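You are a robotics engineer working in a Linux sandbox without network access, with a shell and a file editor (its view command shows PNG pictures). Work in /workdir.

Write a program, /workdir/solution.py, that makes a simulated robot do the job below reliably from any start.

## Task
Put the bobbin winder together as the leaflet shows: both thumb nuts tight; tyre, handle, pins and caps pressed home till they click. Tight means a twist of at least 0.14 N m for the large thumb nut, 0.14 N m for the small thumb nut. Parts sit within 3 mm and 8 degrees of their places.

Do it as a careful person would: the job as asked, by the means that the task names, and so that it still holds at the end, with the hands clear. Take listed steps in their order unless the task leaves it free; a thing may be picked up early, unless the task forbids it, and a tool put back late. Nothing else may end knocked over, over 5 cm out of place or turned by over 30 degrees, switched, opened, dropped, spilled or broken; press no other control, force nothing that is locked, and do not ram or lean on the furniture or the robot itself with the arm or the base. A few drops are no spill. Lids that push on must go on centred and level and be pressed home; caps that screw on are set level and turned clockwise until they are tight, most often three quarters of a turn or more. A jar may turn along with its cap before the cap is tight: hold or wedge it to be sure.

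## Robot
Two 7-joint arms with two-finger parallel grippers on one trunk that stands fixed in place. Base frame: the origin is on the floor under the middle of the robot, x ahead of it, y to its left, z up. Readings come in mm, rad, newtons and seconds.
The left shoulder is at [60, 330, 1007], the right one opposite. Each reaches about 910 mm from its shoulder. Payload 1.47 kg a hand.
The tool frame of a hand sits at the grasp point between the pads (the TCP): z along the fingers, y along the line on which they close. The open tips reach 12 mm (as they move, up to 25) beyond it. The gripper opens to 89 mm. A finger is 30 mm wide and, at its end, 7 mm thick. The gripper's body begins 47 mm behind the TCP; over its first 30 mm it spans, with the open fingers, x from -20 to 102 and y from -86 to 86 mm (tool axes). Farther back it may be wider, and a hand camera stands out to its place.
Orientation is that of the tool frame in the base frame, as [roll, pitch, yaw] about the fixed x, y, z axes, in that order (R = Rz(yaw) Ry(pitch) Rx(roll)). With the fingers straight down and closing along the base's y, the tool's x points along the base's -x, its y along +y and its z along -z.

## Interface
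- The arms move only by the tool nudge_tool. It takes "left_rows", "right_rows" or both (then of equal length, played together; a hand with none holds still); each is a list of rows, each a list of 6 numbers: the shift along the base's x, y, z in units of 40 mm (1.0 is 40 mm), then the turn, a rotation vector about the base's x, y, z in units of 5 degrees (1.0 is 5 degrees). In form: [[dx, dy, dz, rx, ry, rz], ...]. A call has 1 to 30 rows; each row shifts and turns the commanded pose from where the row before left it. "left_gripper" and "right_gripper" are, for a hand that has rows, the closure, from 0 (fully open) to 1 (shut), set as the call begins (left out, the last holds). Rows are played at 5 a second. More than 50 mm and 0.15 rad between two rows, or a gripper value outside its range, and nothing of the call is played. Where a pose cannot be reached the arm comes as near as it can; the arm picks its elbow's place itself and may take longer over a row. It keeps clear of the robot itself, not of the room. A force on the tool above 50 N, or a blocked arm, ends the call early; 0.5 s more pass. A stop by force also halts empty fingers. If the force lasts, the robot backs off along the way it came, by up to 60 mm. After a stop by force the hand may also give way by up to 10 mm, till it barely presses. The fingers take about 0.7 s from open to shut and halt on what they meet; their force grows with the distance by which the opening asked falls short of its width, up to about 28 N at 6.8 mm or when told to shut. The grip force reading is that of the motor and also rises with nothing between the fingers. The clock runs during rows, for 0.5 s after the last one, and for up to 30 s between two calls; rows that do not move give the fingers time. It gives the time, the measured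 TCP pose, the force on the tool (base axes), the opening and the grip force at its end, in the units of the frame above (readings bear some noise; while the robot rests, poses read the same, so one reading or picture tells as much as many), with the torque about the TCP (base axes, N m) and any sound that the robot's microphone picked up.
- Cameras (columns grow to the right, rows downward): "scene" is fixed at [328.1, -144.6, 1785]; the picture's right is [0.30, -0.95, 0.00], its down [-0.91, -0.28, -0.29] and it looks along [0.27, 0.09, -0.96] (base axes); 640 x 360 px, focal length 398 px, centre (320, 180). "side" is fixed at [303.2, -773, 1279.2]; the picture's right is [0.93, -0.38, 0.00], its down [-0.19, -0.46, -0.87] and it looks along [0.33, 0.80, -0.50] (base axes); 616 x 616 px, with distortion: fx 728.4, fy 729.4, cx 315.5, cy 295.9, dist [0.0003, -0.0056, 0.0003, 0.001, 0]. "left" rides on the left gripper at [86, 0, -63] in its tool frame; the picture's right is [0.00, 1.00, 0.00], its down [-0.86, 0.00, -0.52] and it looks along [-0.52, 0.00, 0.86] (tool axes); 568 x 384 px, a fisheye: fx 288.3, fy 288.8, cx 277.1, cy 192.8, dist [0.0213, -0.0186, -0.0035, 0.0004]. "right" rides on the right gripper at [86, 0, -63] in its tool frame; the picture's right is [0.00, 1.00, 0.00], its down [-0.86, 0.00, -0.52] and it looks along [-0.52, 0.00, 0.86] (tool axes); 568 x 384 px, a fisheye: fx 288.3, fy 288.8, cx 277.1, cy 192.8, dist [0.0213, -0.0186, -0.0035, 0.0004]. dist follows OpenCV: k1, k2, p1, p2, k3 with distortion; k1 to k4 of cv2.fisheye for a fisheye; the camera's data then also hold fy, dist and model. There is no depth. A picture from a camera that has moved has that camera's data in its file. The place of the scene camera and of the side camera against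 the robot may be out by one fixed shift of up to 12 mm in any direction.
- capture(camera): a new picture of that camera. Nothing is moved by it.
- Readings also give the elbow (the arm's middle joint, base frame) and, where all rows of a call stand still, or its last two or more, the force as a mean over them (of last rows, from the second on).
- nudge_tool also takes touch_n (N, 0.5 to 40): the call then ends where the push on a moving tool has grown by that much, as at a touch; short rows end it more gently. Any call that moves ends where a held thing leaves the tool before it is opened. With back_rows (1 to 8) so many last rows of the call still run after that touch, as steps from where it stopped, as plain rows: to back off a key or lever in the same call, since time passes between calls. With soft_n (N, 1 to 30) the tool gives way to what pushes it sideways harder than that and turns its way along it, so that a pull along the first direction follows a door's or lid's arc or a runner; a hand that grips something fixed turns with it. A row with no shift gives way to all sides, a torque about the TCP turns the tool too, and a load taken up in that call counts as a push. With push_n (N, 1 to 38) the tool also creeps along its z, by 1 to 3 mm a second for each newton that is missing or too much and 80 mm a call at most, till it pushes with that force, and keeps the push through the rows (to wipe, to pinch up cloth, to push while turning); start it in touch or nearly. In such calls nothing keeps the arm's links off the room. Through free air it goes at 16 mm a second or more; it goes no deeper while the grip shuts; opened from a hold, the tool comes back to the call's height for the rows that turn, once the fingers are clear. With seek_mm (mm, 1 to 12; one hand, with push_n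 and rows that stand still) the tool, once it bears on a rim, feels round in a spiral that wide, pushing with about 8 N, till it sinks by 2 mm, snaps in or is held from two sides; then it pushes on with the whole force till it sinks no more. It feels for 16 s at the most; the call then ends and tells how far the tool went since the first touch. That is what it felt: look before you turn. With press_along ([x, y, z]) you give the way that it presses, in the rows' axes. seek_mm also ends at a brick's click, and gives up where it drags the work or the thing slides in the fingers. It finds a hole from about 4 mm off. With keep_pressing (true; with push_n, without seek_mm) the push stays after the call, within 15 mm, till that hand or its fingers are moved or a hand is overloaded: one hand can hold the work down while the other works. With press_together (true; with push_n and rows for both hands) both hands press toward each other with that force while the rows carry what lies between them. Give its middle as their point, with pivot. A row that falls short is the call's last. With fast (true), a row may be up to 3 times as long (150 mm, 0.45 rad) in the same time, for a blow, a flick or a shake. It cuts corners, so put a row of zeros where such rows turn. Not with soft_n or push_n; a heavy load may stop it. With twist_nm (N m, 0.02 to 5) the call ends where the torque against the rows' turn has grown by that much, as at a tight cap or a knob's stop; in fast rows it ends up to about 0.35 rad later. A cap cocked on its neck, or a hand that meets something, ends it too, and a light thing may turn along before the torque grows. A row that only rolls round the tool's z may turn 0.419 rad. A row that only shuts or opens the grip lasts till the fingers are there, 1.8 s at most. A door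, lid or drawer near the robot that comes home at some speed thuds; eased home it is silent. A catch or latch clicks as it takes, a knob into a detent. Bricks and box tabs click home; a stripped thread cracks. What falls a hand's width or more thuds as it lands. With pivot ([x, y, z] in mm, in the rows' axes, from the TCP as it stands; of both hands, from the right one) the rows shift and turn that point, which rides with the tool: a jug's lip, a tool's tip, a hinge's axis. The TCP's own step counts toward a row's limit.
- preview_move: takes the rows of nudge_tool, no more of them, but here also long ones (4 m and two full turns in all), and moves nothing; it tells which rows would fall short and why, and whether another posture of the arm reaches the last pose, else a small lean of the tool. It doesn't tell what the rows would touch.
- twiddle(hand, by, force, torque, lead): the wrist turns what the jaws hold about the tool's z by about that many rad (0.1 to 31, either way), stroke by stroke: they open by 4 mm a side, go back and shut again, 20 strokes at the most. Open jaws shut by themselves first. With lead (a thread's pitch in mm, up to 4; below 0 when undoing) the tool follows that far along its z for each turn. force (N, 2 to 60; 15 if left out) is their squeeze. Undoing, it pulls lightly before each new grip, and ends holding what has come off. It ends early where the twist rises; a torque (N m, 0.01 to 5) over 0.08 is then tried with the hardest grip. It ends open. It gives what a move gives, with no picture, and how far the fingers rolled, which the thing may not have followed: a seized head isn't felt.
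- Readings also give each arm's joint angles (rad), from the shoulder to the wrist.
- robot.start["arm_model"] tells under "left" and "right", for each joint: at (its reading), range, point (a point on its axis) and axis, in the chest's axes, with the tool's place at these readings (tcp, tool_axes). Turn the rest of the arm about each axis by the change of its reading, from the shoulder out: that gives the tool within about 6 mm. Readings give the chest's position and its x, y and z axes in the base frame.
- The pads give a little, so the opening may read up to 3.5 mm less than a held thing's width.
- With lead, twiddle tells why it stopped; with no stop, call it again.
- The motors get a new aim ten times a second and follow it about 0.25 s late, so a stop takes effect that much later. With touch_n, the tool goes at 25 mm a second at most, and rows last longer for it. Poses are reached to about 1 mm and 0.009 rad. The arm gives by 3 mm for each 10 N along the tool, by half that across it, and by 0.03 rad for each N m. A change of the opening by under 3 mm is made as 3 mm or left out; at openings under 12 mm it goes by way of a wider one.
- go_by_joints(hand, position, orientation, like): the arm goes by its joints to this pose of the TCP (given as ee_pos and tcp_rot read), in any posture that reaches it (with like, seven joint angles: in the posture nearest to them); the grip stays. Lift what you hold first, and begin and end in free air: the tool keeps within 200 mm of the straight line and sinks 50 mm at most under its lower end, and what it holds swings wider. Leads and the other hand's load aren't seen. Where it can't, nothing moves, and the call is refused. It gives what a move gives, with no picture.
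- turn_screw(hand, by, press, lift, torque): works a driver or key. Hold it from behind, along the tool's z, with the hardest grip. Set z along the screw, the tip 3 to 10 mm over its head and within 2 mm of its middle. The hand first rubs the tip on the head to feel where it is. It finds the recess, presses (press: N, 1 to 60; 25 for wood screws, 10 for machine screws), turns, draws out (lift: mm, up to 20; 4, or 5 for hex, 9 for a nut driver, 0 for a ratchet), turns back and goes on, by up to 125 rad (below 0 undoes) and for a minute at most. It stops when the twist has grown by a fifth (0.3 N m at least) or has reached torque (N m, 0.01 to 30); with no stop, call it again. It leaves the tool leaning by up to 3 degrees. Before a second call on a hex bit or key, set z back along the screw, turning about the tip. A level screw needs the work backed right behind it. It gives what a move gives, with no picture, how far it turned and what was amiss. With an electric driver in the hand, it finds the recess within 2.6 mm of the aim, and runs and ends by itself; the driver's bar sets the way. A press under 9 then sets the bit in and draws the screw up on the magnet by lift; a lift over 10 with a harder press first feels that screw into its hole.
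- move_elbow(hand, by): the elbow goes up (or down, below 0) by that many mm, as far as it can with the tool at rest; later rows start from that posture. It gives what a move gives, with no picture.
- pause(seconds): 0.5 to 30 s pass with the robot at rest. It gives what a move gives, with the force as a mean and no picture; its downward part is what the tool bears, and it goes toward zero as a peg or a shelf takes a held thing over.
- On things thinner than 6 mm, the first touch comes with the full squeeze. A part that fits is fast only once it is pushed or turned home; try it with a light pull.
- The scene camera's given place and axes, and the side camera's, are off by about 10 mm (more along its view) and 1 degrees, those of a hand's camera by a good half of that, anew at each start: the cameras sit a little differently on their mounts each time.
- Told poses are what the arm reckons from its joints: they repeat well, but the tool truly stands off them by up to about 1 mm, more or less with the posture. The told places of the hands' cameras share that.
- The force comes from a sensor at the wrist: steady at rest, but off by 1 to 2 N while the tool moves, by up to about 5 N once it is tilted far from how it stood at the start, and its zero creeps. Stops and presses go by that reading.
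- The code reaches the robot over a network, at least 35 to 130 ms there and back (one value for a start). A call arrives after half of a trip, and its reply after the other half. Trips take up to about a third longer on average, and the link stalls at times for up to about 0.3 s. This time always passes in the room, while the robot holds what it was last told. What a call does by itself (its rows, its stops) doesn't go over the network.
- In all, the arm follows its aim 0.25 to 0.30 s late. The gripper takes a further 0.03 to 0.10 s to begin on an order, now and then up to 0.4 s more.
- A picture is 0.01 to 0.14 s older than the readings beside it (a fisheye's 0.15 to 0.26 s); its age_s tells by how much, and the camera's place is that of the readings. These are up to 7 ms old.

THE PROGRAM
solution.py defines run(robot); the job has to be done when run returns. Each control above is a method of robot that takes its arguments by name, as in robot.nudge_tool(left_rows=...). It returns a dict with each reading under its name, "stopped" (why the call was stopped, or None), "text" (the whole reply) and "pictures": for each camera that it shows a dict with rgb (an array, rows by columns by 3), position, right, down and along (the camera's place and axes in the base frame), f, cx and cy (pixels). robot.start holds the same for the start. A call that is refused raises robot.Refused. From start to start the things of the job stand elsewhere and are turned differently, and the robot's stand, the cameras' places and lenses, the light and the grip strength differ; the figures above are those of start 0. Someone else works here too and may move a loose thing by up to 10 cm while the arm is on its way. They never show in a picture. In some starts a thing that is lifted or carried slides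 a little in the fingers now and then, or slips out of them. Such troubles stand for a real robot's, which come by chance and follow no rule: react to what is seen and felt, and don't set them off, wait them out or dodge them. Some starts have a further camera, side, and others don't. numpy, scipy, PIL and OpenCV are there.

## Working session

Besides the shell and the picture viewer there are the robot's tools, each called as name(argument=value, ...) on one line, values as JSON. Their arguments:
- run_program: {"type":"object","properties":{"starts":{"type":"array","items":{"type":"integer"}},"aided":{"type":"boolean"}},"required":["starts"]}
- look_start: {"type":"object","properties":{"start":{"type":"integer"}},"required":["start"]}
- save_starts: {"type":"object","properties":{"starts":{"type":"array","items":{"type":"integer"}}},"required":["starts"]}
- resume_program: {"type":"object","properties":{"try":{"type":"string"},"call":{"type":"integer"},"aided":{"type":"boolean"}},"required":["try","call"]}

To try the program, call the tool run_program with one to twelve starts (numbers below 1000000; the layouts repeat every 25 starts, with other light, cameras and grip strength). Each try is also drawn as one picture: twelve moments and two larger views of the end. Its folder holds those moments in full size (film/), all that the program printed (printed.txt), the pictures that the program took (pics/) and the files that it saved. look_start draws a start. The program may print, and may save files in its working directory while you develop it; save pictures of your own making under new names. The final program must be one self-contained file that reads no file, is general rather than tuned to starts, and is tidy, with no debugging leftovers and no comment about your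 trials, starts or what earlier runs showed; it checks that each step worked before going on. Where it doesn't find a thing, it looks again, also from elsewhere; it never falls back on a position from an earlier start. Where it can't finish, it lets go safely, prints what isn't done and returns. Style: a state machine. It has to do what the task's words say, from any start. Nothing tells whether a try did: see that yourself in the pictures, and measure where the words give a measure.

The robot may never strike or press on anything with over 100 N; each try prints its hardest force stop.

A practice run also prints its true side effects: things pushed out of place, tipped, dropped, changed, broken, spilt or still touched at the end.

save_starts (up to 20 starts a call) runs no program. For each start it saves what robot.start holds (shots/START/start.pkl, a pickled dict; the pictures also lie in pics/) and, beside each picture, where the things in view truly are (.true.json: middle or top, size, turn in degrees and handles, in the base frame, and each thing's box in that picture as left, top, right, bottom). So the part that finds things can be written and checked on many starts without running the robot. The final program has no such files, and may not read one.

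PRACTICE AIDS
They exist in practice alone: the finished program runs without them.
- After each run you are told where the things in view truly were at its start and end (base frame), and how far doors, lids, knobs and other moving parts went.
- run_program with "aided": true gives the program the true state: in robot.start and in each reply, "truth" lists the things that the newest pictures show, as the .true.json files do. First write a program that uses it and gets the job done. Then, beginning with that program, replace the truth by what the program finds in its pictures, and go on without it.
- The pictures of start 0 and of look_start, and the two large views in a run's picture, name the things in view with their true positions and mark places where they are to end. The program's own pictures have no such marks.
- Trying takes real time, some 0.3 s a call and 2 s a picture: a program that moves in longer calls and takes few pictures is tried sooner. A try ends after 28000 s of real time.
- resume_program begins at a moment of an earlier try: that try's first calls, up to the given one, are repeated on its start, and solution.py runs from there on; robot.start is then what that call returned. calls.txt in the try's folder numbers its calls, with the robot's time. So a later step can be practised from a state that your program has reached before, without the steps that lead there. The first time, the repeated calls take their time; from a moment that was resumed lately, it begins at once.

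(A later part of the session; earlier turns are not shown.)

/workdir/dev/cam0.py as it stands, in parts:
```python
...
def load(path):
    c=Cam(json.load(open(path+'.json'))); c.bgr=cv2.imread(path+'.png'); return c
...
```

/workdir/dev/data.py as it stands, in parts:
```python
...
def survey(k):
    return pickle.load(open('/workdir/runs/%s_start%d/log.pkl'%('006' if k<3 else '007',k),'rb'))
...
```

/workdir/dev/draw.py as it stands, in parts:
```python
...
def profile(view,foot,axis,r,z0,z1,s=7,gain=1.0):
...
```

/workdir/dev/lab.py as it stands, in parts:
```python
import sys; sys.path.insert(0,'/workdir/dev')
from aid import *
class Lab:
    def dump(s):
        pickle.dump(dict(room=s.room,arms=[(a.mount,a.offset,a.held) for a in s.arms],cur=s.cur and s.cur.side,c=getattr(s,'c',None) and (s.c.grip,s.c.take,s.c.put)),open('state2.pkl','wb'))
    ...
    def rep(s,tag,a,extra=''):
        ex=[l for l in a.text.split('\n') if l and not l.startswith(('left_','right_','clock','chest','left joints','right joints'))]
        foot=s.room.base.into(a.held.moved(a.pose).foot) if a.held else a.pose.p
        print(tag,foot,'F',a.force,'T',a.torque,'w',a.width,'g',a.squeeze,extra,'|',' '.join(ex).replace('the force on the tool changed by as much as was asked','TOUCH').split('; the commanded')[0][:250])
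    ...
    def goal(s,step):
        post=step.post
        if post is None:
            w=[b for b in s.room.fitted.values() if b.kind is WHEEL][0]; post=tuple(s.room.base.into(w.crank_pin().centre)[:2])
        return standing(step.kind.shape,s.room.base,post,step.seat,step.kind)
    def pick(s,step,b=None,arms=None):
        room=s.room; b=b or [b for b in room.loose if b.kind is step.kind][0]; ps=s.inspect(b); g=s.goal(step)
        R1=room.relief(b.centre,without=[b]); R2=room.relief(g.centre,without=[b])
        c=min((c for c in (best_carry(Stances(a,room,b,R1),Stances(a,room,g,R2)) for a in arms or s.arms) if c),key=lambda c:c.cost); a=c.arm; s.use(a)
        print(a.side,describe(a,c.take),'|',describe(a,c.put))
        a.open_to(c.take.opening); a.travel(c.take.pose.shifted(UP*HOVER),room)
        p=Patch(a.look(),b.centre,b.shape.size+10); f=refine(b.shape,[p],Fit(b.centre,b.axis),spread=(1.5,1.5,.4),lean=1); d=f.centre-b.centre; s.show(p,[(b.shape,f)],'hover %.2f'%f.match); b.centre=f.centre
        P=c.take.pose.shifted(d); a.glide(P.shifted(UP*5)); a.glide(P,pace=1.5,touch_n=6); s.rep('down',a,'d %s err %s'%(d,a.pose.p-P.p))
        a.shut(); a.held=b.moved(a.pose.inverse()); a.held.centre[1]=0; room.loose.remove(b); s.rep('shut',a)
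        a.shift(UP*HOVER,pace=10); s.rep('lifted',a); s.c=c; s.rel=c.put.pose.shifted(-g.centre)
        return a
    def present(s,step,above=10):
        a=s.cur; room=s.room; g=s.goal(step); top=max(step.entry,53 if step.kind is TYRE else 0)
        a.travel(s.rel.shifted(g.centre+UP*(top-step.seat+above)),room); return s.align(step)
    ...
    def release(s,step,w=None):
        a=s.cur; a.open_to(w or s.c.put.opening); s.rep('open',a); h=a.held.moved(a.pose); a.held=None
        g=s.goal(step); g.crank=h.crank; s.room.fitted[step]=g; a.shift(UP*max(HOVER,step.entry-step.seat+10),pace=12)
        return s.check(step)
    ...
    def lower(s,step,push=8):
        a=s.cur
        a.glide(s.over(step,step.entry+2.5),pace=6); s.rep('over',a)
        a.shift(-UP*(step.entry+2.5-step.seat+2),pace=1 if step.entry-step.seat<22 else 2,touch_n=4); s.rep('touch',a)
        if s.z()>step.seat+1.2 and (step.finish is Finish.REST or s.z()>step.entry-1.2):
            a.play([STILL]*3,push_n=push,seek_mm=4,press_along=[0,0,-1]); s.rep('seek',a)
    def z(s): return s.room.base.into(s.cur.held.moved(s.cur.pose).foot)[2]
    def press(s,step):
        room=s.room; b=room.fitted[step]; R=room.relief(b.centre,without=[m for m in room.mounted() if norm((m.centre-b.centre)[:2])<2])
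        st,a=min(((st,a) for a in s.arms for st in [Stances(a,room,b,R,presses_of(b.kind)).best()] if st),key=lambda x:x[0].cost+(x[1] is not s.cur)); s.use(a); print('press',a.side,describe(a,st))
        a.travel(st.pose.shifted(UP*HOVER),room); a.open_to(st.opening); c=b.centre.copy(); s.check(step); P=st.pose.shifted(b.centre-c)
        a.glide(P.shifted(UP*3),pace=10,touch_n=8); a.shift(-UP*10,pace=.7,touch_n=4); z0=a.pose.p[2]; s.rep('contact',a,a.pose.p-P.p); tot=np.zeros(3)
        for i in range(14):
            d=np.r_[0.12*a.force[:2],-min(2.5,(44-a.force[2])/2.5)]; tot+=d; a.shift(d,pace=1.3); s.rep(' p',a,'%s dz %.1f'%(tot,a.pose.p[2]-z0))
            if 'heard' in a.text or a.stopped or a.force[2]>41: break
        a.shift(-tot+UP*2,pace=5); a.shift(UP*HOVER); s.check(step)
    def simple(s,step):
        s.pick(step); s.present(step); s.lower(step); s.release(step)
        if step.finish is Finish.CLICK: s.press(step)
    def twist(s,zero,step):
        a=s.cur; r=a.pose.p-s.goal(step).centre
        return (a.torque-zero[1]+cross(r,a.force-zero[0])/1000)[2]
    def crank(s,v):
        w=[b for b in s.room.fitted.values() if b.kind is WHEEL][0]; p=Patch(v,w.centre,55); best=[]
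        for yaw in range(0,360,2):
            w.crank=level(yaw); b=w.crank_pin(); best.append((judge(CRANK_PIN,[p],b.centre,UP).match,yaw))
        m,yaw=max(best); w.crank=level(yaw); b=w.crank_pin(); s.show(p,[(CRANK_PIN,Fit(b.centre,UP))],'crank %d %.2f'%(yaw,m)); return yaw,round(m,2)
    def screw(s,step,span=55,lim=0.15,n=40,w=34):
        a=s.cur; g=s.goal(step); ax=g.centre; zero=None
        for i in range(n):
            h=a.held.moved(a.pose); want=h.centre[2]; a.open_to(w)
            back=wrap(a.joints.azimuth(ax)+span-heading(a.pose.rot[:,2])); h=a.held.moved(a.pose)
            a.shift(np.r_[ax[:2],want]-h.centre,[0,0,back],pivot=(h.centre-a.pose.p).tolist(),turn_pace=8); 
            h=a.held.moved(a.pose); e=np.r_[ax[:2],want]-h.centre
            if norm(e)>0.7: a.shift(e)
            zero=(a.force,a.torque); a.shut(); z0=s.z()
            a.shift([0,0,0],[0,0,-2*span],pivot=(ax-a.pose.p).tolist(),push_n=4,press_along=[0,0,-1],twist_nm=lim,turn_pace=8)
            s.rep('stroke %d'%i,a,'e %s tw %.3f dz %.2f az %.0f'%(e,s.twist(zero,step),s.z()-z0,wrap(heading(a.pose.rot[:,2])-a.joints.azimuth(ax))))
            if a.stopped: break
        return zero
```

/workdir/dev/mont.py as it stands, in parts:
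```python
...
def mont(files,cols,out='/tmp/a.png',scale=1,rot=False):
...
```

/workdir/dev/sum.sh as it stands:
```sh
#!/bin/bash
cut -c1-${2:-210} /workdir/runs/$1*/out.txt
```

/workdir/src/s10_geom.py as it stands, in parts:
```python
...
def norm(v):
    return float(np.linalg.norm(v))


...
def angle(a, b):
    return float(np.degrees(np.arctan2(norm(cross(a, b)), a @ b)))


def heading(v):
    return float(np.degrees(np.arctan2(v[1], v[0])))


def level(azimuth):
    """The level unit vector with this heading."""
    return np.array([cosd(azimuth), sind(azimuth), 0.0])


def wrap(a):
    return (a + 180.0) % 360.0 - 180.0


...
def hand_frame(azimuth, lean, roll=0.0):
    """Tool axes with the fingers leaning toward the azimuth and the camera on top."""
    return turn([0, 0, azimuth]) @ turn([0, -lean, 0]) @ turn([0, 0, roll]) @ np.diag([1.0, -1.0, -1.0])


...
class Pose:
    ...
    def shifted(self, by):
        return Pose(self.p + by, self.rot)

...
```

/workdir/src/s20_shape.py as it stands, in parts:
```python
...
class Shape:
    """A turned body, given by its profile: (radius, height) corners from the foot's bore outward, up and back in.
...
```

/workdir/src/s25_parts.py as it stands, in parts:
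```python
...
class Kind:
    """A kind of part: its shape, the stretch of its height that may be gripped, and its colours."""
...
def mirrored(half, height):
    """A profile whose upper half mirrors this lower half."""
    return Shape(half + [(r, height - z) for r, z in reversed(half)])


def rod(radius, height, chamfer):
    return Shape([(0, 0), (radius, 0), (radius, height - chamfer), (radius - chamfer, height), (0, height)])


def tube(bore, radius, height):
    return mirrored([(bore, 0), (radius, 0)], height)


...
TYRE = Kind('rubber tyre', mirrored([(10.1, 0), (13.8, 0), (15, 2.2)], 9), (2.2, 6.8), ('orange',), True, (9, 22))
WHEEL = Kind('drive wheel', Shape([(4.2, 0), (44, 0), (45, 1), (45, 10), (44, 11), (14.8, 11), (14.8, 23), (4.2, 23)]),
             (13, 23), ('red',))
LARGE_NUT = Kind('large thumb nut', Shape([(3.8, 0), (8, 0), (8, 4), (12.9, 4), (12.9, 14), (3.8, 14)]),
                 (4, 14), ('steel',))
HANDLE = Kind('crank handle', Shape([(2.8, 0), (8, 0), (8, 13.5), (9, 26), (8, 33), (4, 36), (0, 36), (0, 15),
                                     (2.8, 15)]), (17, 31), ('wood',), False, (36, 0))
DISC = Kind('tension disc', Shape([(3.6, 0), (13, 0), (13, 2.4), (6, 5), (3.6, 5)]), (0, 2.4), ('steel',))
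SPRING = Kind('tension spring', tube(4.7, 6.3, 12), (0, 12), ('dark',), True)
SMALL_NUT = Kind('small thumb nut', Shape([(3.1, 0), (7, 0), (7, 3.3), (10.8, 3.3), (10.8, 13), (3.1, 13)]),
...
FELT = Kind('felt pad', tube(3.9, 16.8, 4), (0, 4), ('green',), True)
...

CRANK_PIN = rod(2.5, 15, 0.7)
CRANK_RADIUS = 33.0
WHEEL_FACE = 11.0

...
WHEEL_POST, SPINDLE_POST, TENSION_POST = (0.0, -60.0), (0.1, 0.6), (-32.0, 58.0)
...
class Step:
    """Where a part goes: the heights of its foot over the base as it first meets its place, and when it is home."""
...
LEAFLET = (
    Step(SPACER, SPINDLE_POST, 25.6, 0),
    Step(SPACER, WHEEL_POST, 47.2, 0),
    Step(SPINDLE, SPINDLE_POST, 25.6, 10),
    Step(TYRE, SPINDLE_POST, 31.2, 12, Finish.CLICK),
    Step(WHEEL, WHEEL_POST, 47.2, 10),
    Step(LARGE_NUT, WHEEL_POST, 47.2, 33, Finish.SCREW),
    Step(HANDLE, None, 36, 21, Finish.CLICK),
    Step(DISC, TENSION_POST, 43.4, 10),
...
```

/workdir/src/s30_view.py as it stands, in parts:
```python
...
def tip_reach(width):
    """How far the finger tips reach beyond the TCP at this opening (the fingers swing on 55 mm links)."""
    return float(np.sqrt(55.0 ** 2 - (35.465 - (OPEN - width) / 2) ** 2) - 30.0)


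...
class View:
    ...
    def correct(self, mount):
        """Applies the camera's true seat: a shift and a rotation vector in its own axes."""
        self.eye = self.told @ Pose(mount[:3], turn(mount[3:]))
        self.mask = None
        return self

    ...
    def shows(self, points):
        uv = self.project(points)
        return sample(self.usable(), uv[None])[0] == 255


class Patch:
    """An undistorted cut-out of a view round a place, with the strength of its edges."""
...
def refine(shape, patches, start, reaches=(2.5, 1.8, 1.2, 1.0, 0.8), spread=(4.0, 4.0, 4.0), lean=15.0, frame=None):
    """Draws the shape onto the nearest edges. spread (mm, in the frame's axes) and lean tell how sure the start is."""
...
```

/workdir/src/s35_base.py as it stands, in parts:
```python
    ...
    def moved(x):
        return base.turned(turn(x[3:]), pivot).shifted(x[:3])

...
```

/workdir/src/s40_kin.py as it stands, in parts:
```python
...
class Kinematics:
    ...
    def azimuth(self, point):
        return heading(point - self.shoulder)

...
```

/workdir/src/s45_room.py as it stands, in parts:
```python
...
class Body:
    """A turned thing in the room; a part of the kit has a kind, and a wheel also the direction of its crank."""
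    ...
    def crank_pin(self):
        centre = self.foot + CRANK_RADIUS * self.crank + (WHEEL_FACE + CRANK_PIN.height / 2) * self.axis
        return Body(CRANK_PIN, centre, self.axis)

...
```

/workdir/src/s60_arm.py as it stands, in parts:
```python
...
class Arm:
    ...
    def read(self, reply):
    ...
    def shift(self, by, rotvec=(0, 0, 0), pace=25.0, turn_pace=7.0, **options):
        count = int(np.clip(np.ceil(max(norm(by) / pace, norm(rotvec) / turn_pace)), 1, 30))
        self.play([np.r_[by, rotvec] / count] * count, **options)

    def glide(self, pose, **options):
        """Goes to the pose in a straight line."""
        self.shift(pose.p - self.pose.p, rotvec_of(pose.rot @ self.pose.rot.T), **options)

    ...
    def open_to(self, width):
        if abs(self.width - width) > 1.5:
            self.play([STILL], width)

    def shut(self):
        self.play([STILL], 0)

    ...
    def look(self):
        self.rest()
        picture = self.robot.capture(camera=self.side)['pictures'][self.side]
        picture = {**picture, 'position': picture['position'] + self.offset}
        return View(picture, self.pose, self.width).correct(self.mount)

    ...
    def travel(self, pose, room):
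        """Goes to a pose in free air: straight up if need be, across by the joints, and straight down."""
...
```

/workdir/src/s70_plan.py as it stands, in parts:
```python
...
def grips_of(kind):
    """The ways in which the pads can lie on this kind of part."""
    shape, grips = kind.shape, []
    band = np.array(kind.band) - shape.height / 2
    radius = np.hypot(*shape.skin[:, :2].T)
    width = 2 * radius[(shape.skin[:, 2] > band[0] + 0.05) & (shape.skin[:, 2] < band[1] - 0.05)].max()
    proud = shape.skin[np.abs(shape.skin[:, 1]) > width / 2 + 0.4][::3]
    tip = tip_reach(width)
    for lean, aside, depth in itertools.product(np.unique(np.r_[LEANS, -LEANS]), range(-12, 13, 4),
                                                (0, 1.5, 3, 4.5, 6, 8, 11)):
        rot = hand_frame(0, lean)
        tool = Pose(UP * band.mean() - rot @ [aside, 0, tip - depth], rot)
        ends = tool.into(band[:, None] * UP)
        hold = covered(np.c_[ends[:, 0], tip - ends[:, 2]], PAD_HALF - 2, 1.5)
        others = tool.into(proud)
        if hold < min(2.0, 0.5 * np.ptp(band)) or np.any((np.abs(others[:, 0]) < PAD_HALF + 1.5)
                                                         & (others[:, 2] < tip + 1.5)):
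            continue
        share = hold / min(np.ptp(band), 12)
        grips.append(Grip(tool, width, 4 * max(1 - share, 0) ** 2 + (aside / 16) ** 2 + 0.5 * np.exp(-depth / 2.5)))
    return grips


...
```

View /tmp/o1.png

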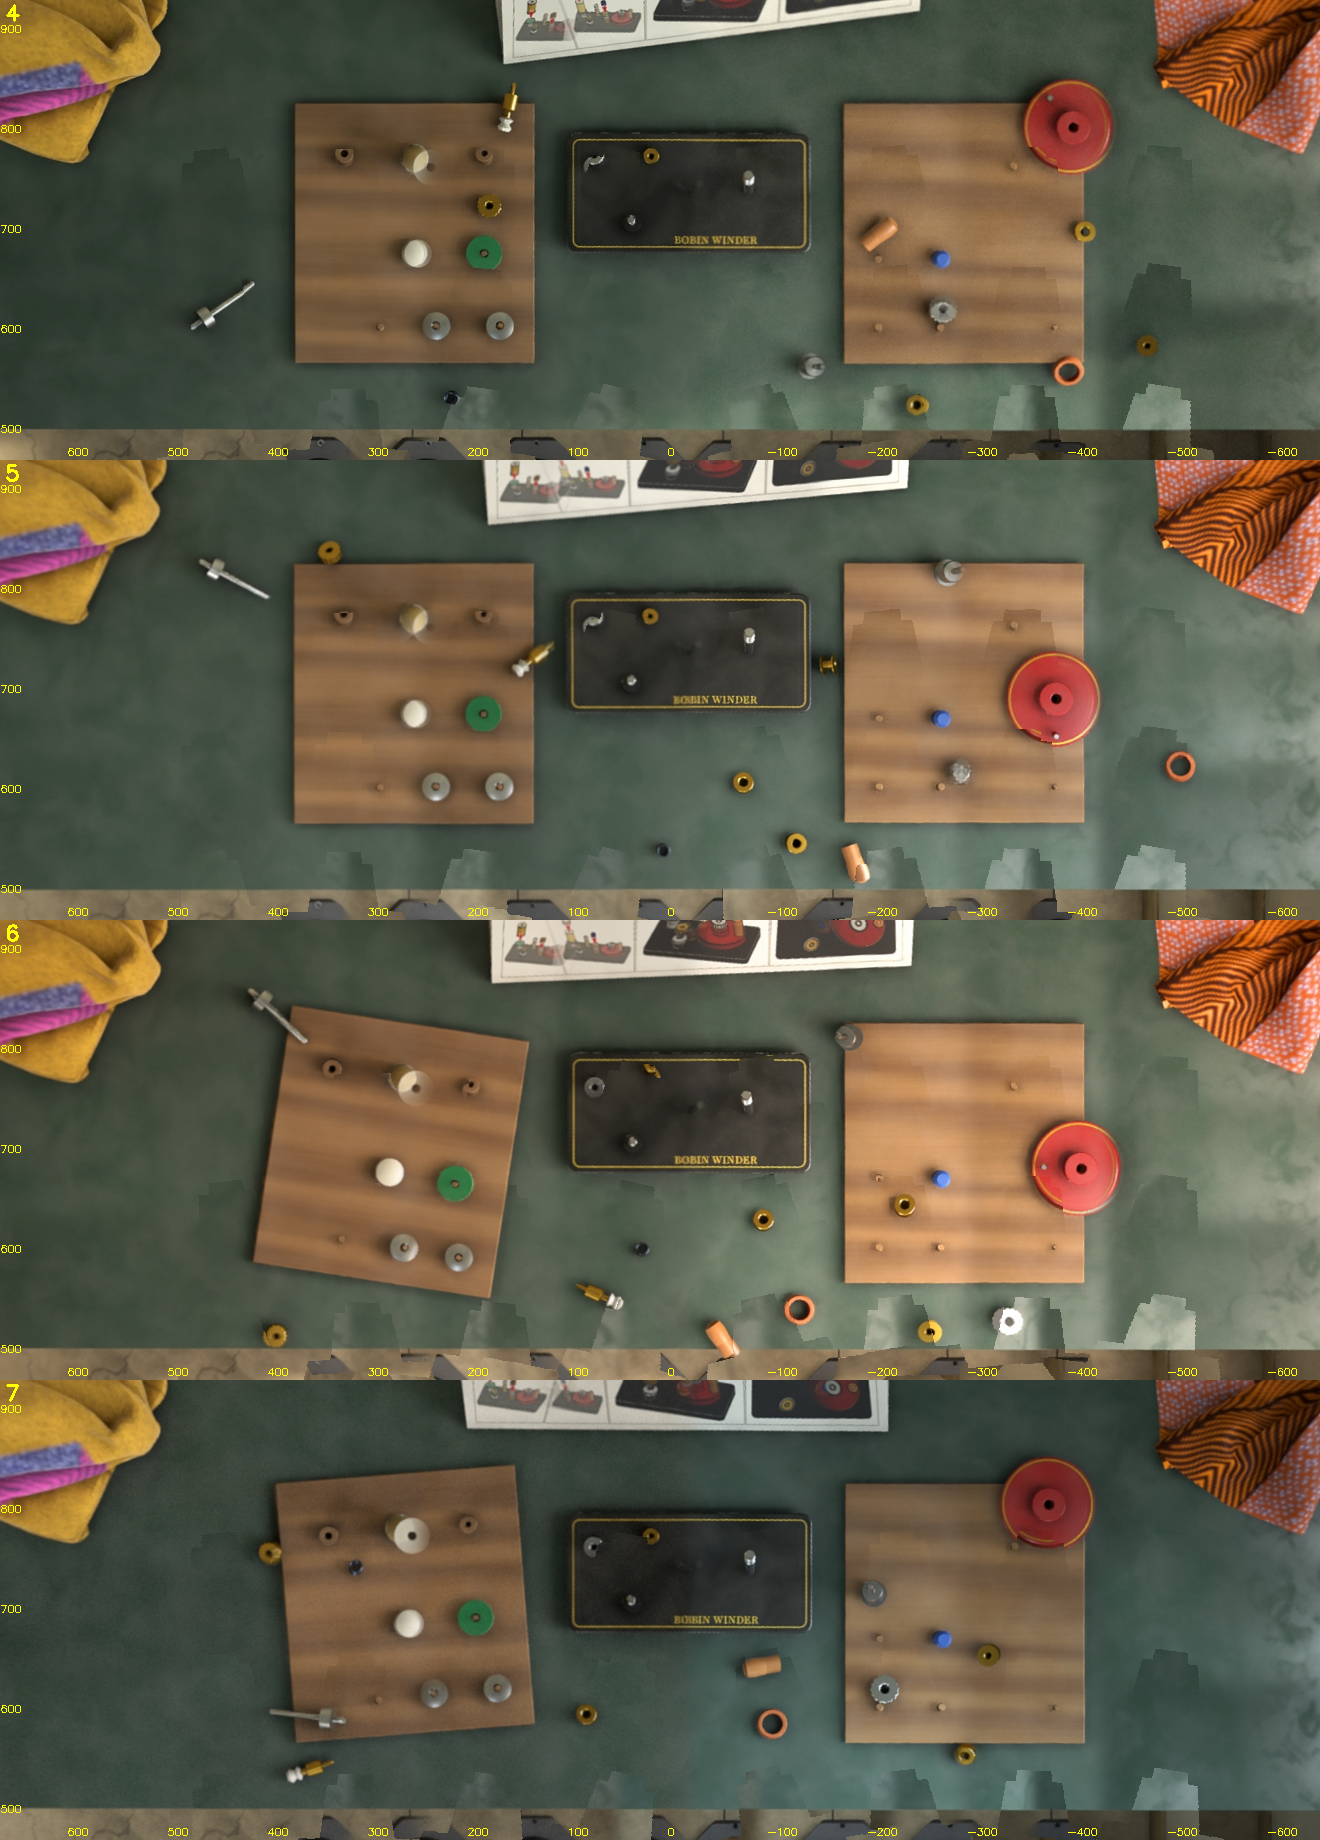

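```bash
cd /workdir && python - <<'E'
s=open('src/s25_parts.py').read()
s=s.replace('''WHEEL = Kind('drive wheel', Shape([(4.2, 0), (44, 0), (45, 1), (45, 10), (44, 11), (14.8, 11), (14.8, 23), (4.2, 23)]),
             (13, 23), ('red',))''','''WHEEL = Kind('drive wheel', Shape([(4.2, 0), (10, 0), (10, 1), (44, 1), (45, 2), (45, 11), (44, 12), (14.8, 12),
                                   (14.8, 24), (4.2, 24)]), (14, 24), ('red',))''')
s=s.replace("CRANK_PIN = rod(2.5, 15, 0.7)","CRANK_PIN = rod(2.5, 14, 0.7)").replace("WHEEL_FACE = 11.0","WHEEL_FACE = 12.0")
s=s.replace("Step(LARGE_NUT, WHEEL_POST, 47.2, 33,","Step(LARGE_NUT, WHEEL_POST, 47.2, 34,").replace("Step(HANDLE, None, 36, 21,","Step(HANDLE, None, 36, 22,")
open('src/s25_parts.py','w').write(s)
s=open('dev/lab.py').read()
i=s.index("        for i in range(14):"); j=s.index("        a.shift(-tot+UP*2")
s=s[:i]+'''        for i in range(16):
            f=a.force; d=np.r_[0.22*f[:2],-min(5,(44-f[2])/1.6)]; tot+=d; a.shift(d,pace=2.5); s.rep(' p',a,'%s dz %.1f'%(tot,a.pose.p[2]-z0))
            if 'heard' in a.text or a.stopped or a.force[2]>41: break
'''+s[j:]
s=s.replace("a.shift(-UP*(step.entry+2.5-step.seat+2),pace=1 if","a.shift(-UP*(step.entry+2.5-step.seat+5),pace=1 if")
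open('dev/lab.py','w').write(s)
E
cat > solution.py <<'E'
import sys; sys.path.insert(0,'/workdir/dev')
from lab import *
def run(robot):
    sys.stdout=open('out.txt','w',1)
    s=Lab(robot,4,'014'); step=LEAFLET[5]; a=s.cur; room=s.room
    s.release(step,34); w=room.fitted[LEAFLET[4]]; w.centre=s.goal(LEAFLET[4]).centre
    a.open_to(14); a.shift(UP*20); print(s.crank(a.look()))
    pin=w.crank_pin(); R=hand_frame(a.joints.azimuth(pin.centre),15); P=Pose(pin.centre-R@[-8,0,tip_reach(5)-6],R)
    a.travel(P.shifted(UP*45),room); a.glide(P,touch_n=5); s.rep('at',a); a.shut(); s.rep('shut',a)
    y=heading(w.crank)
    for i in range(6):
        d=33*(level(y-5)-level(y)); y-=5; a.shift(d,[0,0,-5]); s.rep('arc',a)
        if norm(a.force)>8: break
    a.open_to(14); a.shift(UP*50); print(s.crank(a.look()))
    step=LEAFLET[6]; h=[b for b in room.loose if b.kind is HANDLE][0]; h.centre=np.array([695,-203,756.5]); s.dump()
    s.simple(step); s.dump()
    for step in LEAFLET[7:10]: s.simple(step)
    s.dump()
E
```

```text
(no output)
```

```bash
cd /workdir && tail -1 runs/014*/calls.txt
```

```text
327 503.9 s capture
```

resume_program(try="014_start4", call=327)

```text
start 4: the program ran to its end; ended at 714 s after 144 calls; force stops 0; side effects: none; picture: runs/015_start4/film.png
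truly, at the start (base frame, mm): brass spacer middle [698.0, -404.0, 753.0], turned -134.0 degrees; brass spacer middle [525.0, -239.0, 745.0], turned 9.0 degrees; bobbin spindle middle [564.0, -132.0, 761.0], turned -35.0 degrees; brass bobbin middle [584.0, -469.0, 746.0], turned -96.0 degrees; drive wheel middle [803.0, -390.0, 761.0], turned 39.0 degrees; tension disc middle [602.0, 180.0, 758.0], turned -90.0 degrees; tension disc middle [602.0, 240.0, 758.0], turned -90.0 degrees; tension spring middle [532.0, 229.0, 746.0], turned 179.0 degrees; felt pad middle [677.0, 195.0, 758.0], turned -90.0 degrees; cotton spool middle [772.0, 265.0, 769.0], turned -90.0 degrees; rubber tyre middle [559.0, -389.0, 749.0], turned 59.0 degrees; bobbin cap middle [672.0, -260.0, 755.0], turned -90.0 degrees; large thumb nut middle [619.0, -261.0, 755.0], turned 143.0 degrees; crank handle middle [697.0, -202.0, 757.0], turned 128.0 degrees; small thumb nut middle [722.0, 190.0, 754.0], turned -62.0 degrees; spool pin middle [624.0, 457.0, 748.0], turned 9.0 degrees
truly, at the end (base frame, mm): brass spacer middle [737.0, -9.0, 761.0], turned -120.0 degrees; bobbin spindle middle [737.0, -9.0, 787.0], turned -26.0 degrees; brass bobbin middle [584.0, -469.0, 746.0], turned -96.0 degrees; drive wheel middle [737.0, -69.0, 779.0], turned -87.0 degrees; tension disc middle [705.0, 48.0, 768.0], turned 159.0 degrees; tension disc middle [605.0, 240.0, 758.0], turned -93.0 degrees; tension spring middle [706.0, 48.0, 777.0], turned 163.0 degrees; felt pad middle [681.0, 195.0, 758.0], turned -90.0 degrees; cotton spool middle [775.0, 265.0, 769.0], turned -89.0 degrees; rubber tyre middle [737.0, -9.0, 773.0], turned -153.0 degrees; bobbin cap middle [672.0, -260.0, 755.0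], turned -90.0 degrees; large thumb nut middle [737.0, -70.0, 797.0], turned 158.0 degrees; crank handle middle [739.0, -102.0, 796.0], turned -137.0 degrees; small thumb nut middle [726.0, 190.0, 754.0], turned -62.0 degrees; spool pin middle [624.0, 457.0, 748.0], turned 9.0 degrees; spool cap middle [680.0, 265.0, 754.0], turned -90.0 degrees
```

```bash
cd /workdir && dev/sum.sh 015 190
```

```text
open [  0.58 -59.97  31.26] F [-0.3  0.7  0.2] T [-0.12 -0.03 -0.01] w 34.8 g 0.0  | 
seated [ -0.  -60.   34.5] 0.43
(300, np.float64(0.34))
at [756.   -98.18 806.52] F [-0.2 -1.4  4. ] T [-0.13  0.03 -0.01] w 13.2 g 0.0  | 
shut [756.1  -97.38 806.02] F [ 0.8 -0.1  2.9] T [-0.18  0.01 -0.03] w 6.0 g 27.5  | 
arc [753.7  -98.48 805.92] F [1.8 0.2 3.3] T [-0.16 -0.05 -0.06] w 6.0 g 27.2  | 
arc [ 751.1  -100.08  805.92] F [1.9 0.3 3.4] T [-0.16  0.02 -0.06] w 6.0 g 27.6  | 
arc [ 748.5  -101.08  805.72] F [ 1.  -0.5  3.3] T [-0.14  0.   -0.03] w 6.0 g 27.0  | 
arc [ 745.7  -101.78  806.12] F [ 1.6 -0.8  3.2] T [-0.12 -0.03 -0.04] w 6.0 g 27.0  | 
arc [ 742.4  -102.38  805.82] F [ 2.7 -0.1  2.3] T [-0.15 -0.02 -0.08] w 6.0 g 27.0  | 
arc [ 739.9  -102.98  805.72] F [ 0.8 -1.8  3.1] T [-0.12 -0.05  0.  ] w 6.0 g 27.4  | 
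(270, np.float64(0.34))
inspect crank handle [ 694.79 -202.51  757.  ] [ 0.6 -0.8  0. ] 0.52
right lean 31 to  104 ytilt  -7 cam low open 26 c 1.6 | lean 60 to   12 ytilt   0 cam top open 26 c 3.0
down [ 698.   -214.08  780.92] F [-1.1 -0.4  0.7] T [ 0.02 -0.15 -0.1 ] w 26.0 g 0.2 d [ 0.16 -0.81 -0.13] err [-0.86 -0.25 -0.13] | 
shut [ -52.8  -179.76    0.4 ] F [-0.9 -0.8  0.8] T [ 0.05 -0.11 -0.09] w 17.6 g 27.9  | 
lifted [ -52.94 -179.78   44.3 ] F [-0.9 -0.8 -0.2] T [ 0.12 -0.07 -0.09] w 17.6 g 27.5  | 
held fit [-0.22  0.31 -0.47] tilt 0.2 0.32 base [737.1   -9.49 756.52] 94
over [ -0.18 -93.37  38.12] F [-0.7  2.8  1.1] T [-0.3   0.13 -0.36] w 17.6 g 27.9  | 
touch [  0.84 -93.79  23.02] F [-0.7  2.6  2.3] T [-0.28  0.11 -0.35] w 17.6 g 27.7  | stopped in row 20 (right hand): TOUCH
open [  0.74 -93.59  22.22] F [-0.8  3.   1.2] T [-0.31  0.13 -0.38] w 26.4 g 0.1  | 
seated [  0.67 -92.7   28.08] 0.56
press right lean 10 to   -3 ytilt  -0 cam top open 0 c 0.1
seated [  0.18 -92.92  19.41] 0.33
contact [749.1  -99.88 841.42] F [-0.3  0.   1.4] T [-0.07  0.    0.  ] w 0.0 g 21.8 [ 0.86 -0.26 -3.34] | stopped in row 14 (right hand): TOUCH
 p [ 749.1  -100.08  840.52] F [-0.5 -0.4  5.6] T [-0.1  -0.01  0.  ] w 0.0 g 21.9 [-0.07  0.   -5.  ] dz -0.9 | 
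 p [ 749.7  -100.88  839.62] F [-2.  -2.4 10.5] T [-0.13  0.14  0.05] w 0.0 g 22.4 [ -0.18  -0.09 -10.  ] dz -1.8 | heard: snap
seated [  0.24 -92.98  18.42] 0.35
inspect tension disc [602.01 180.43 759.63] [0. 0. 1.] 0.57
left lean  5 to  114 ytilt  -0 cam top open 34 c 0.0 | lean  5 to    9 ytilt   0 cam top open 34 c 0.0
down [602.   169.38 779.38] F [ 0.1 -0.1 -0.4] T [0.01 0.01 0.  ] w 34.0 g 0.1 d [-0.67 -0.81 -0.08] err [-0.63 -0.5   0.04] | 
shut [-136.84  188.9     1.19] F [ 0.1 -0.1 -0.4] T [0.02 0.01 0.  ] w 25.2 g 27.8  | 
lifted [-136.75  189.06   45.77] F [ 0.1 -0.1 -0.9] T [0.02 0.02 0.  ] w 25.2 g 27.9  | 
held fit [0.77 0.05 0.08] tilt 0.2 0.57 base [736.54  -9.59 755.95] 75
over [-31.96  58.16  46.23] F [ 0.2 -0.2 -0.4] T [0.01 0.02 0.01] w 25.2 g 28.1  | 
touch [-31.62  57.81  11.13] F [ 0.3  0.1 -0.2] T [-0.03  0.03  0.  ] w 25.2 g 27.9  | stopped in row 21 (left hand): TOUCH
open [-31.62  57.81  11.03] F [ 0.3  0.1 -0.4] T [-0.02  0.04  0.  ] w 34.4 g 0.1  | 
seated [-31.99  57.83  11.29] 0.52
inspect tension disc [602.03 240.39 759.74] [-0.  0.  1.] 0.58
left lean  0 to  -75 ytilt   0 cam low open 34 c 0.0 | lean  0 to   23 ytilt   0 cam top open 34 c 0.2
down [597.6  229.38 782.68] F [ 0.3  0.2 -0.2] T [-0.04  0.05  0.01] w 34.0 g 0.1 d [-0.65 -0.43  0.01] err [0.83 0.46 0.86] | 
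shut [-132.67  247.98    1.42] F [2.  0.1 5.4] T [ 0.01  0.02 -0.01] w 0.0 g 21.2  | 
lifted [-135.66  248.45   14.89] F [ 0.1  0.2 -0.5] T [-0.03  0.02  0.01] w 0.0 g 22.6  | stopped in row 3 (left hand): the held thing left the tool
held fit [ 1.44 -0.18  0.04] tilt 0.1 0.05 base [736.44  -9.28 755.89] 75
over [-32.03  58.13  46.43] F [ 0.5  0.3 -0.2] T [-0.05  0.07  0.  ] w 0.0 g 22.8  | 
touch [-31.62  57.74  38.53] F [0.  0.2 0.2] T [-0.02  0.01  0.01] w 0.0 g 21.9  | stopped in row 7 (left hand): TOUCH
seek [-27.98  59.14  38.67] F [-4.3 -0.1  7.8] T [-0.11  0.13 -0.07] w 0.0 g 22.5  | the left tool went since the first touch: [3.2, 2.0, 0.0]
open [-28.13  59.21  38.57] F [ 0.2  0.2 -0.3] T [-0.03  0.03  0.  ] w 34.0 g 0.1  | 
seated [-31.85  57.87  11.38] 0.52
inspect tension spring [531.93 228.98 746.15] [-0.  0.  1.] 0.45
left lean  5 to   -3 ytilt   0 cam top open 21 c 0.0 | lean  5 to   -6 ytilt   0 cam top open 21 c 0.8
down [529.8  228.58 767.38] F [ 0.6  0.  -0.5] T [-0.01  0.09  0.  ] w 20.8 g 0.1 d [ 0.24 -0.44 -0.04] err [-0.51 -0.46 -0.58] | 
shut [-205.05  237.03  -15.66] F [ 0.5  0.2 -0.5] T [-0.04  0.08  0.  ] w 13.6 g 28.1  | 
lifted [-204.83  237.32   29.54] F [ 0.6 -0.2 -0.4] T [0.01 0.07 0.  ] w 13.6 g 28.4  | 
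held fit [-1.04  0.06 -0.06] tilt 0.2 0.49 base [736.39  -9.37 755.91] 77
over [-31.49  57.33  45.77] F [ 0.3 -0.1 -0.5] T [-0.01  0.04  0.01] w 13.6 g 27.4  | 
touch [-31.3   57.57  15.27] F [ 0.6 -0.2 -0.3] T [0.01 0.06 0.01] w 13.6 g 27.4  | 
open [-31.3   57.57  15.17] F [ 0.5 -0.1 -0.6] T [0.   0.07 0.  ] w 20.4 g 0.0  | 
seated [-31.93  58.1   18.59] 0.2
```

```bash
cd /workdir/dev && cat > t5.py <<'E'
from aid import *
log=pickle.load(open('/workdir/runs/008_start4/log.pkl','rb'))
cal=pickle.load(open('/workdir/runs/012_start4/cal.pkl','rb'))
print([(n,int(angle(v.eye.p-p,UP))) for n,p,v in log])
ims=[]
for n,p,v in log:
    if n in sys.argv[1:]:
        k=0 if v.eye.p[1]>0 else 1
        v.correct(cal['arms'][k][0]); v.eye=v.eye.shifted(cal['arms'][k][1])
        if 'disc' in n:
            f=refine(DISC.shape,[Patch(v,np.array(p,float),22)],Fit(np.r_[p[:2],759.6],UP),spread=(3,3,.01),lean=.1)
            ims.append(profile(v,np.r_[f.centre[:2],756],UP,18,-12,14,s=12))
mont(ims,3,'/tmp/a.png')
E
python - <<'E'
import sys; sys.path.insert(0,'/workdir/dev')
from aid import *
log=pickle.load(open('/workdir/runs/008_start4/log.pkl','rb'))
print([(n,int(angle(v.eye.p-p,UP))) for n,p,v in log])
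E
```

```text
[('tension disc5', 55), ('tension disc5', 55), ('tension disc5', 56), ('tension disc5', 0), ('tension disc5', 16), ('tension disc6', 63), ('tension disc6', 64), ('tension disc6', 63), ('tension disc6', 0), ('tension disc6', 16), ('tension spring7', 59), ('tension spring7', 59), ('tension spring7', 59), ('tension spring7', 0), ('tension spring7', 15), ('felt pad8', 64), ('felt pad8', 64), ('felt pad8', 64), ('felt pad8', 0), ('felt pad8', 16), ('cotton spool9', 67), ('cotton spool9', 67), ('cotton spool9', 67), ('cotton spool9', 1), ('cotton spool9', 17), ('small thumb nut14', 54), ('small thumb nut14', 54), ('small thumb nut14', 54), ('small thumb nut14', 0), ('small thumb nut14', 16), ('spool pin15', 60), ('spool pin15', 60), ('spool pin15', 60), ('spool pin15', 0), ('spool pin15', 15), ('scap', 63), ('scap', 63), ('scap', 63), ('scap', 0), ('scap', 16), ('spost', 60), ('spost', 1), ('spost', 17), ('tpost', 63), ('tpost', 63), ('tpost', 62), ('tpost', 0), ('tpost', 18), ('gsock', 57), ('gsock', 0), ('gsock', 16), ('ssock', 57), ('ssock', 57), ('ssock', 57), ('ssock', 0), ('ssock', 16), ('brass spacer0', 61), ('brass spacer0', 61), ('brass spacer0', 61), ('brass spacer0', 0), ('brass spacer0', 16), ('brass spacer1', 58), ('brass spacer1', 58), ('brass spacer1', 58), ('brass spacer1', 0), ('brass spacer1', 16), ('bobbin spindle2', 56), ('bobbin spindle2', 56), ('bobbin spindle2', 56), ('bobbin spindle2', 0), ('bobbin spindle2', 17), ('brass bobbin3', 58), ('brass bobbin3', 58), ('brass bobbin3', 58), ('brass bobbin3', 0), ('brass bobbin3', 16), ('drive wheel4', 64), ('drive wheel4', 63), ('drive wheel4', 63), ('drive wheel4', 0), ('drive wheel4', 17), ('rubber tyre10', 59), ('rubber tyre10', 59), ('rubber tyre10', 59), ('rubber tyre10', 0), ('rubber tyre10',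 16), ('bobbin cap11', 61), ('bobbin cap11', 61), ('bobbin cap11', 61), ('bobbin cap11', 0), ('bobbin cap11', 16), ('large thumb nut12', 61), ('large thumb nut12', 61), ('large thumb nut12', 62), ('large thumb nut12', 0), ('large thumb nut12', 16), ('crank handle13', 55), ('crank handle13', 54), ('crank handle13', 54), ('crank handle13', 0), ('crank handle13', 17), ('wpost', 63), ('wpost', 63), ('wpost', 63), ('wpost', 0), ('wpost', 19)]
```

```bash
cd /workdir/dev && cat > t5.py <<'E'
from aid import *
log=pickle.load(open('/workdir/runs/008_start4/log.pkl','rb'))
cal=pickle.load(open('/workdir/runs/012_start4/cal.pkl','rb'))
ims=[]
for name,kind,z0,R,lo,hi in (('tension disc5',DISC,756,18,-10,10),('tension disc6',DISC,756,18,-10,10),('felt pad8',FELT,756,20,-10,10),('tension spring7',SPRING,740,18,-5,17)):
    vs=[(p,v) for n,p,v in log if n==name]
    for p,v in vs: v.correct(cal['arms'][0][0]); v.eye=v.eye.shifted(cal['arms'][0][1])
    c=np.r_[vs[0][0][:2],z0+kind.shape.height/2]; ps=[Patch(v,c,kind.shape.size+8) for p,v in vs]
    f=refine(kind.shape,ps,Fit(c,UP),spread=(3,3,3),lean=.1); print(name,f.centre,f.centre[2]-c[2],f.match)
    for p,v in vs[:3]: ims.append(profile(v,np.r_[f.centre[:2],z0],UP,R,lo,hi,s=12))
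mont(ims,3,'/tmp/a.png')
E
python t5.py
```

```text
tension disc5 [601.84 180.29 759.91] 1.4056599279466582 0.6068633393038356
tension disc6 [601.88 240.17 759.89] 1.3859851474221614 0.6180425336885373
felt pad8 [676.72 195.19 758.28] 0.2841591709483282 0.6339912553447868
tension spring7 [531.9  229.04 746.15] 0.1487946157526494 0.3860023988167534
```

View /tmp/a.png

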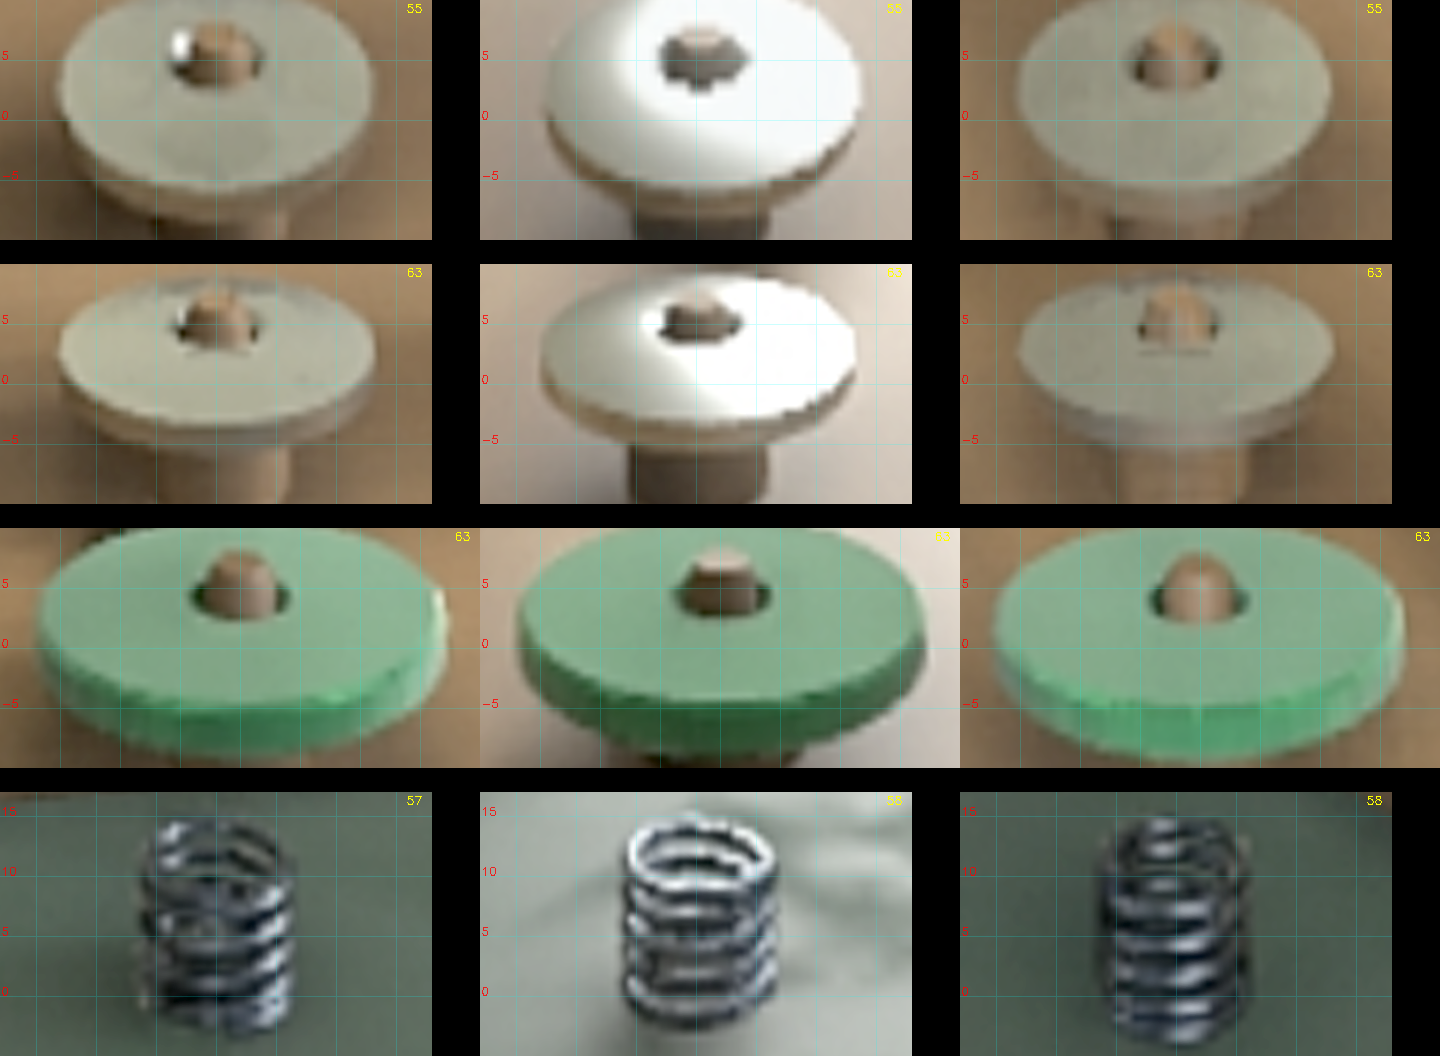

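```bash
cd /workdir && python - <<'E'
s=open('src/s25_parts.py').read()
s=s.replace("Shape([(3.6, 0), (13, 0), (13, 2.4), (6, 5), (3.6, 5)]), (0, 2.4), ('steel',))","mirrored([(3.6, 0), (6, 0), (13, 1.3)], 5), (1.3, 3.7), ('steel',), True)")
s=s.replace("tube(4.7, 6.3, 12)","tube(4.7, 6.5, 12)")
open('src/s25_parts.py','w').write(s)
s=open('src/s70_plan.py').read()
s=s.replace("0.5 * np.exp(-depth / 2.5)","4 * np.exp(-depth / 2.0)").replace("(0, 1.5, 3, 4.5, 6, 8, 11)","(1.5, 3, 4.5, 6, 8, 11)")
open('src/s70_plan.py','w').write(s)
s=open('dev/lab.py').read()
i=s.index('    def screw(')
s=s[:i]+'''    def screw(s,step,span=55,lim=0.12,n=40,w=34,pitch=1.0):
        a=s.cur; g=s.goal(step); ax=g.centre; zero=None; want=a.held.moved(a.pose).centre[2]
        for i in range(n):
            h=a.held.moved(a.pose); a.open_to(w)
            back=wrap(a.joints.azimuth(ax)+span-heading(a.pose.rot[:,2])); h=a.held.moved(a.pose)
            a.shift(np.r_[ax[:2],want]-h.centre,[0,0,back],pivot=(h.centre-a.pose.p).tolist(),turn_pace=8); 
            h=a.held.moved(a.pose); e=np.r_[ax[:2],want]-h.centre
            if norm(e)>1.0: a.shift(e)
            zero=(a.force,a.torque); a.shut(); z0=s.z(); dz=pitch*2*span/360; want-=dz
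            a.shift([0,0,-dz-(1.0 if i<2 else 0)],[0,0,-2*span],pivot=(ax-a.pose.p).tolist(),twist_nm=lim,turn_pace=8)
            s.rep('stroke %d'%i,a,'e %s tw %.3f dz %.2f az %.0f'%(e,s.twist(zero,step),s.z()-z0,wrap(heading(a.pose.rot[:,2])-a.joints.azimuth(ax))))
            if a.stopped: break
        return zero
'''
s=s.replace("g=s.goal(step)\n        R1=","g=s.goal(step); g.centre=g.centre+UP*(2 if step.kind in (DISC,FELT) else 0)\n        R1=")
open('dev/lab.py','w').write(s)
E
grep -n capture runs/015*/calls.txt | tail -22 | cut -d: -f2 | tr '\n' ';'
```

```text
354 529.4 s capture;357 533.0 s capture;362 539.7 s capture;371 550.8 s capture;377 559.9 s capture;383 566.8 s capture;391 578.4 s capture;395 584.4 s capture;398 587.9 s capture;402 596.2 s capture;410 606.4 s capture;416 615.9 s capture;422 624.1 s capture;425 627.6 s capture;429 643.6 s capture;438 654.2 s capture;445 678.5 s capture;450 684.8 s capture;453 688.3 s capture;457 696.3 s capture;465 705.5 s capture;471 713.9 s capture;
```

```bash
cd /workdir && cat > solution.py <<'E'
import sys; sys.path.insert(0,'/workdir/dev')
from lab import *
def run(robot):
    sys.stdout=open('out.txt','w',1)
    s=Lab(robot,4,'015'); room=s.room
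    for st in LEAFLET[8:10]: del room.fitted[st]
    room.loose+=[Body(DISC.shape,np.array([602,240,758.5]),UP,DISC),Body(SPRING.shape,np.array([532,229,746.]),UP,SPRING)]
    vs=survey(4)['left']['survey']; c=np.array([822,169,754.]); ps=[Patch(v,c,40) for v in sorted([v for v in vs if v.shows(c[None])[0]],key=lambda v:norm(v.eye.p-c))[:4]]
    f=max((refine(GUIDE.shape,ps,Fit(c,level(a)),(4,3,2,1.5,1)) for a in range(140,200,10)),key=lambda f:f.match); print('guide',f)
    room.loose.append(Body(GUIDE.shape,f.centre,f.axis,GUIDE))
    for step in LEAFLET[8:10]: s.simple(step)
    step=LEAFLET[10]; a=s.pick(step); s.present(step); s.lower(step); zero=s.screw(step,w=30,n=32); ax=s.goal(step).centre
    for i in range(8):
        a.shift([0,0,0],[0,0,-2],pivot=(ax-a.pose.p).tolist()); s.rep('more',a,'tw %.3f az %.1f'%(s.twist(zero,step),wrap(heading(a.pose.rot[:,2])-a.joints.azimuth(ax))))
        if s.twist(zero,step)>0.3: break
    s.release(step); s.dump()
    for step in LEAFLET[11:]: s.simple(step); s.dump()
E
```

```text
(no output)
```

resume_program(try="015_start4", call=416)

```text
start 4: the program crashed; ended at 931 s after 188 calls; force stops 0; side effects: none; picture: runs/016_start4/film.png
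truly, at the start (base frame, mm): brass spacer middle [698.0, -404.0, 753.0], turned -134.0 degrees; brass spacer middle [525.0, -239.0, 745.0], turned 9.0 degrees; bobbin spindle middle [564.0, -132.0, 761.0], turned -35.0 degrees; brass bobbin middle [584.0, -469.0, 746.0], turned -96.0 degrees; drive wheel middle [803.0, -390.0, 761.0], turned 39.0 degrees; tension disc middle [602.0, 180.0, 758.0], turned -90.0 degrees; tension disc middle [602.0, 240.0, 758.0], turned -90.0 degrees; tension spring middle [532.0, 229.0, 746.0], turned 179.0 degrees; felt pad middle [677.0, 195.0, 758.0], turned -90.0 degrees; cotton spool middle [772.0, 265.0, 769.0], turned -90.0 degrees; rubber tyre middle [559.0, -389.0, 749.0], turned 59.0 degrees; bobbin cap middle [672.0, -260.0, 755.0], turned -90.0 degrees; large thumb nut middle [619.0, -261.0, 755.0], turned 143.0 degrees; crank handle middle [697.0, -202.0, 757.0], turned 128.0 degrees; small thumb nut middle [722.0, 190.0, 754.0], turned -62.0 degrees; spool pin middle [624.0, 457.0, 748.0], turned 9.0 degrees
truly, at the end (base frame, mm): brass spacer middle [737.0, -9.0, 761.0], turned -120.0 degrees; bobbin spindle middle [736.0, -9.0, 787.0], turned -26.0 degrees; brass bobbin middle [584.0, -469.0, 746.0], turned -96.0 degrees; drive wheel middle [737.0, -69.0, 779.0], turned -87.0 degrees; tension disc middle [705.0, 48.0, 768.0], turned 159.0 degrees; tension disc middle [705.0, 48.0, 773.0], turned 128.0 degrees; tension spring middle [706.0, 48.0, 782.0], turned 163.0 degrees; felt pad middle [677.0, 195.0, 758.0], turned -90.0 degrees; cotton spool middle [772.0, 265.0, 769.0], turned -90.0 degrees; rubber tyre middle [736.0, -9.0, 773.0], turned -153.0 degrees; bobbin cap middle [672.0, -260.0, 755.0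], turned -90.0 degrees; large thumb nut middle [737.0, -70.0, 797.0], turned 159.0 degrees; crank handle middle [739.0, -102.0, 796.0], turned -137.0 degrees; small thumb nut middle [705.0, 48.0, 794.0], turned -90.0 degrees; spool pin middle [624.0, 457.0, 748.0], turned 9.0 degrees; spool cap middle [677.0, 265.0, 754.0], turned -90.0 degrees
Traceback (most recent call last):
  File "solution.py", line 17, in run
    for step in LEAFLET[11:]: s.simple(step); s.dump()
                              ~~~~~~~~^^^^^^
  File "/workdir/dev/lab.py", line 111, in simple
    s.pick(step); s.present(step); s.lower(step); s.release(step)
    ~~~~~~^^^^^^
  File "/workdir/dev/lab.py", line 67, in pick
    c=min((c for c in (best_carry(Stances(a,room,b,R1),Stances(a,room,g,R2)) for a in arms or s.arms) if c),key=lambda c:c.cost); a=c.arm; s.use(a)
ValueError: min() iterable argument is empty
```

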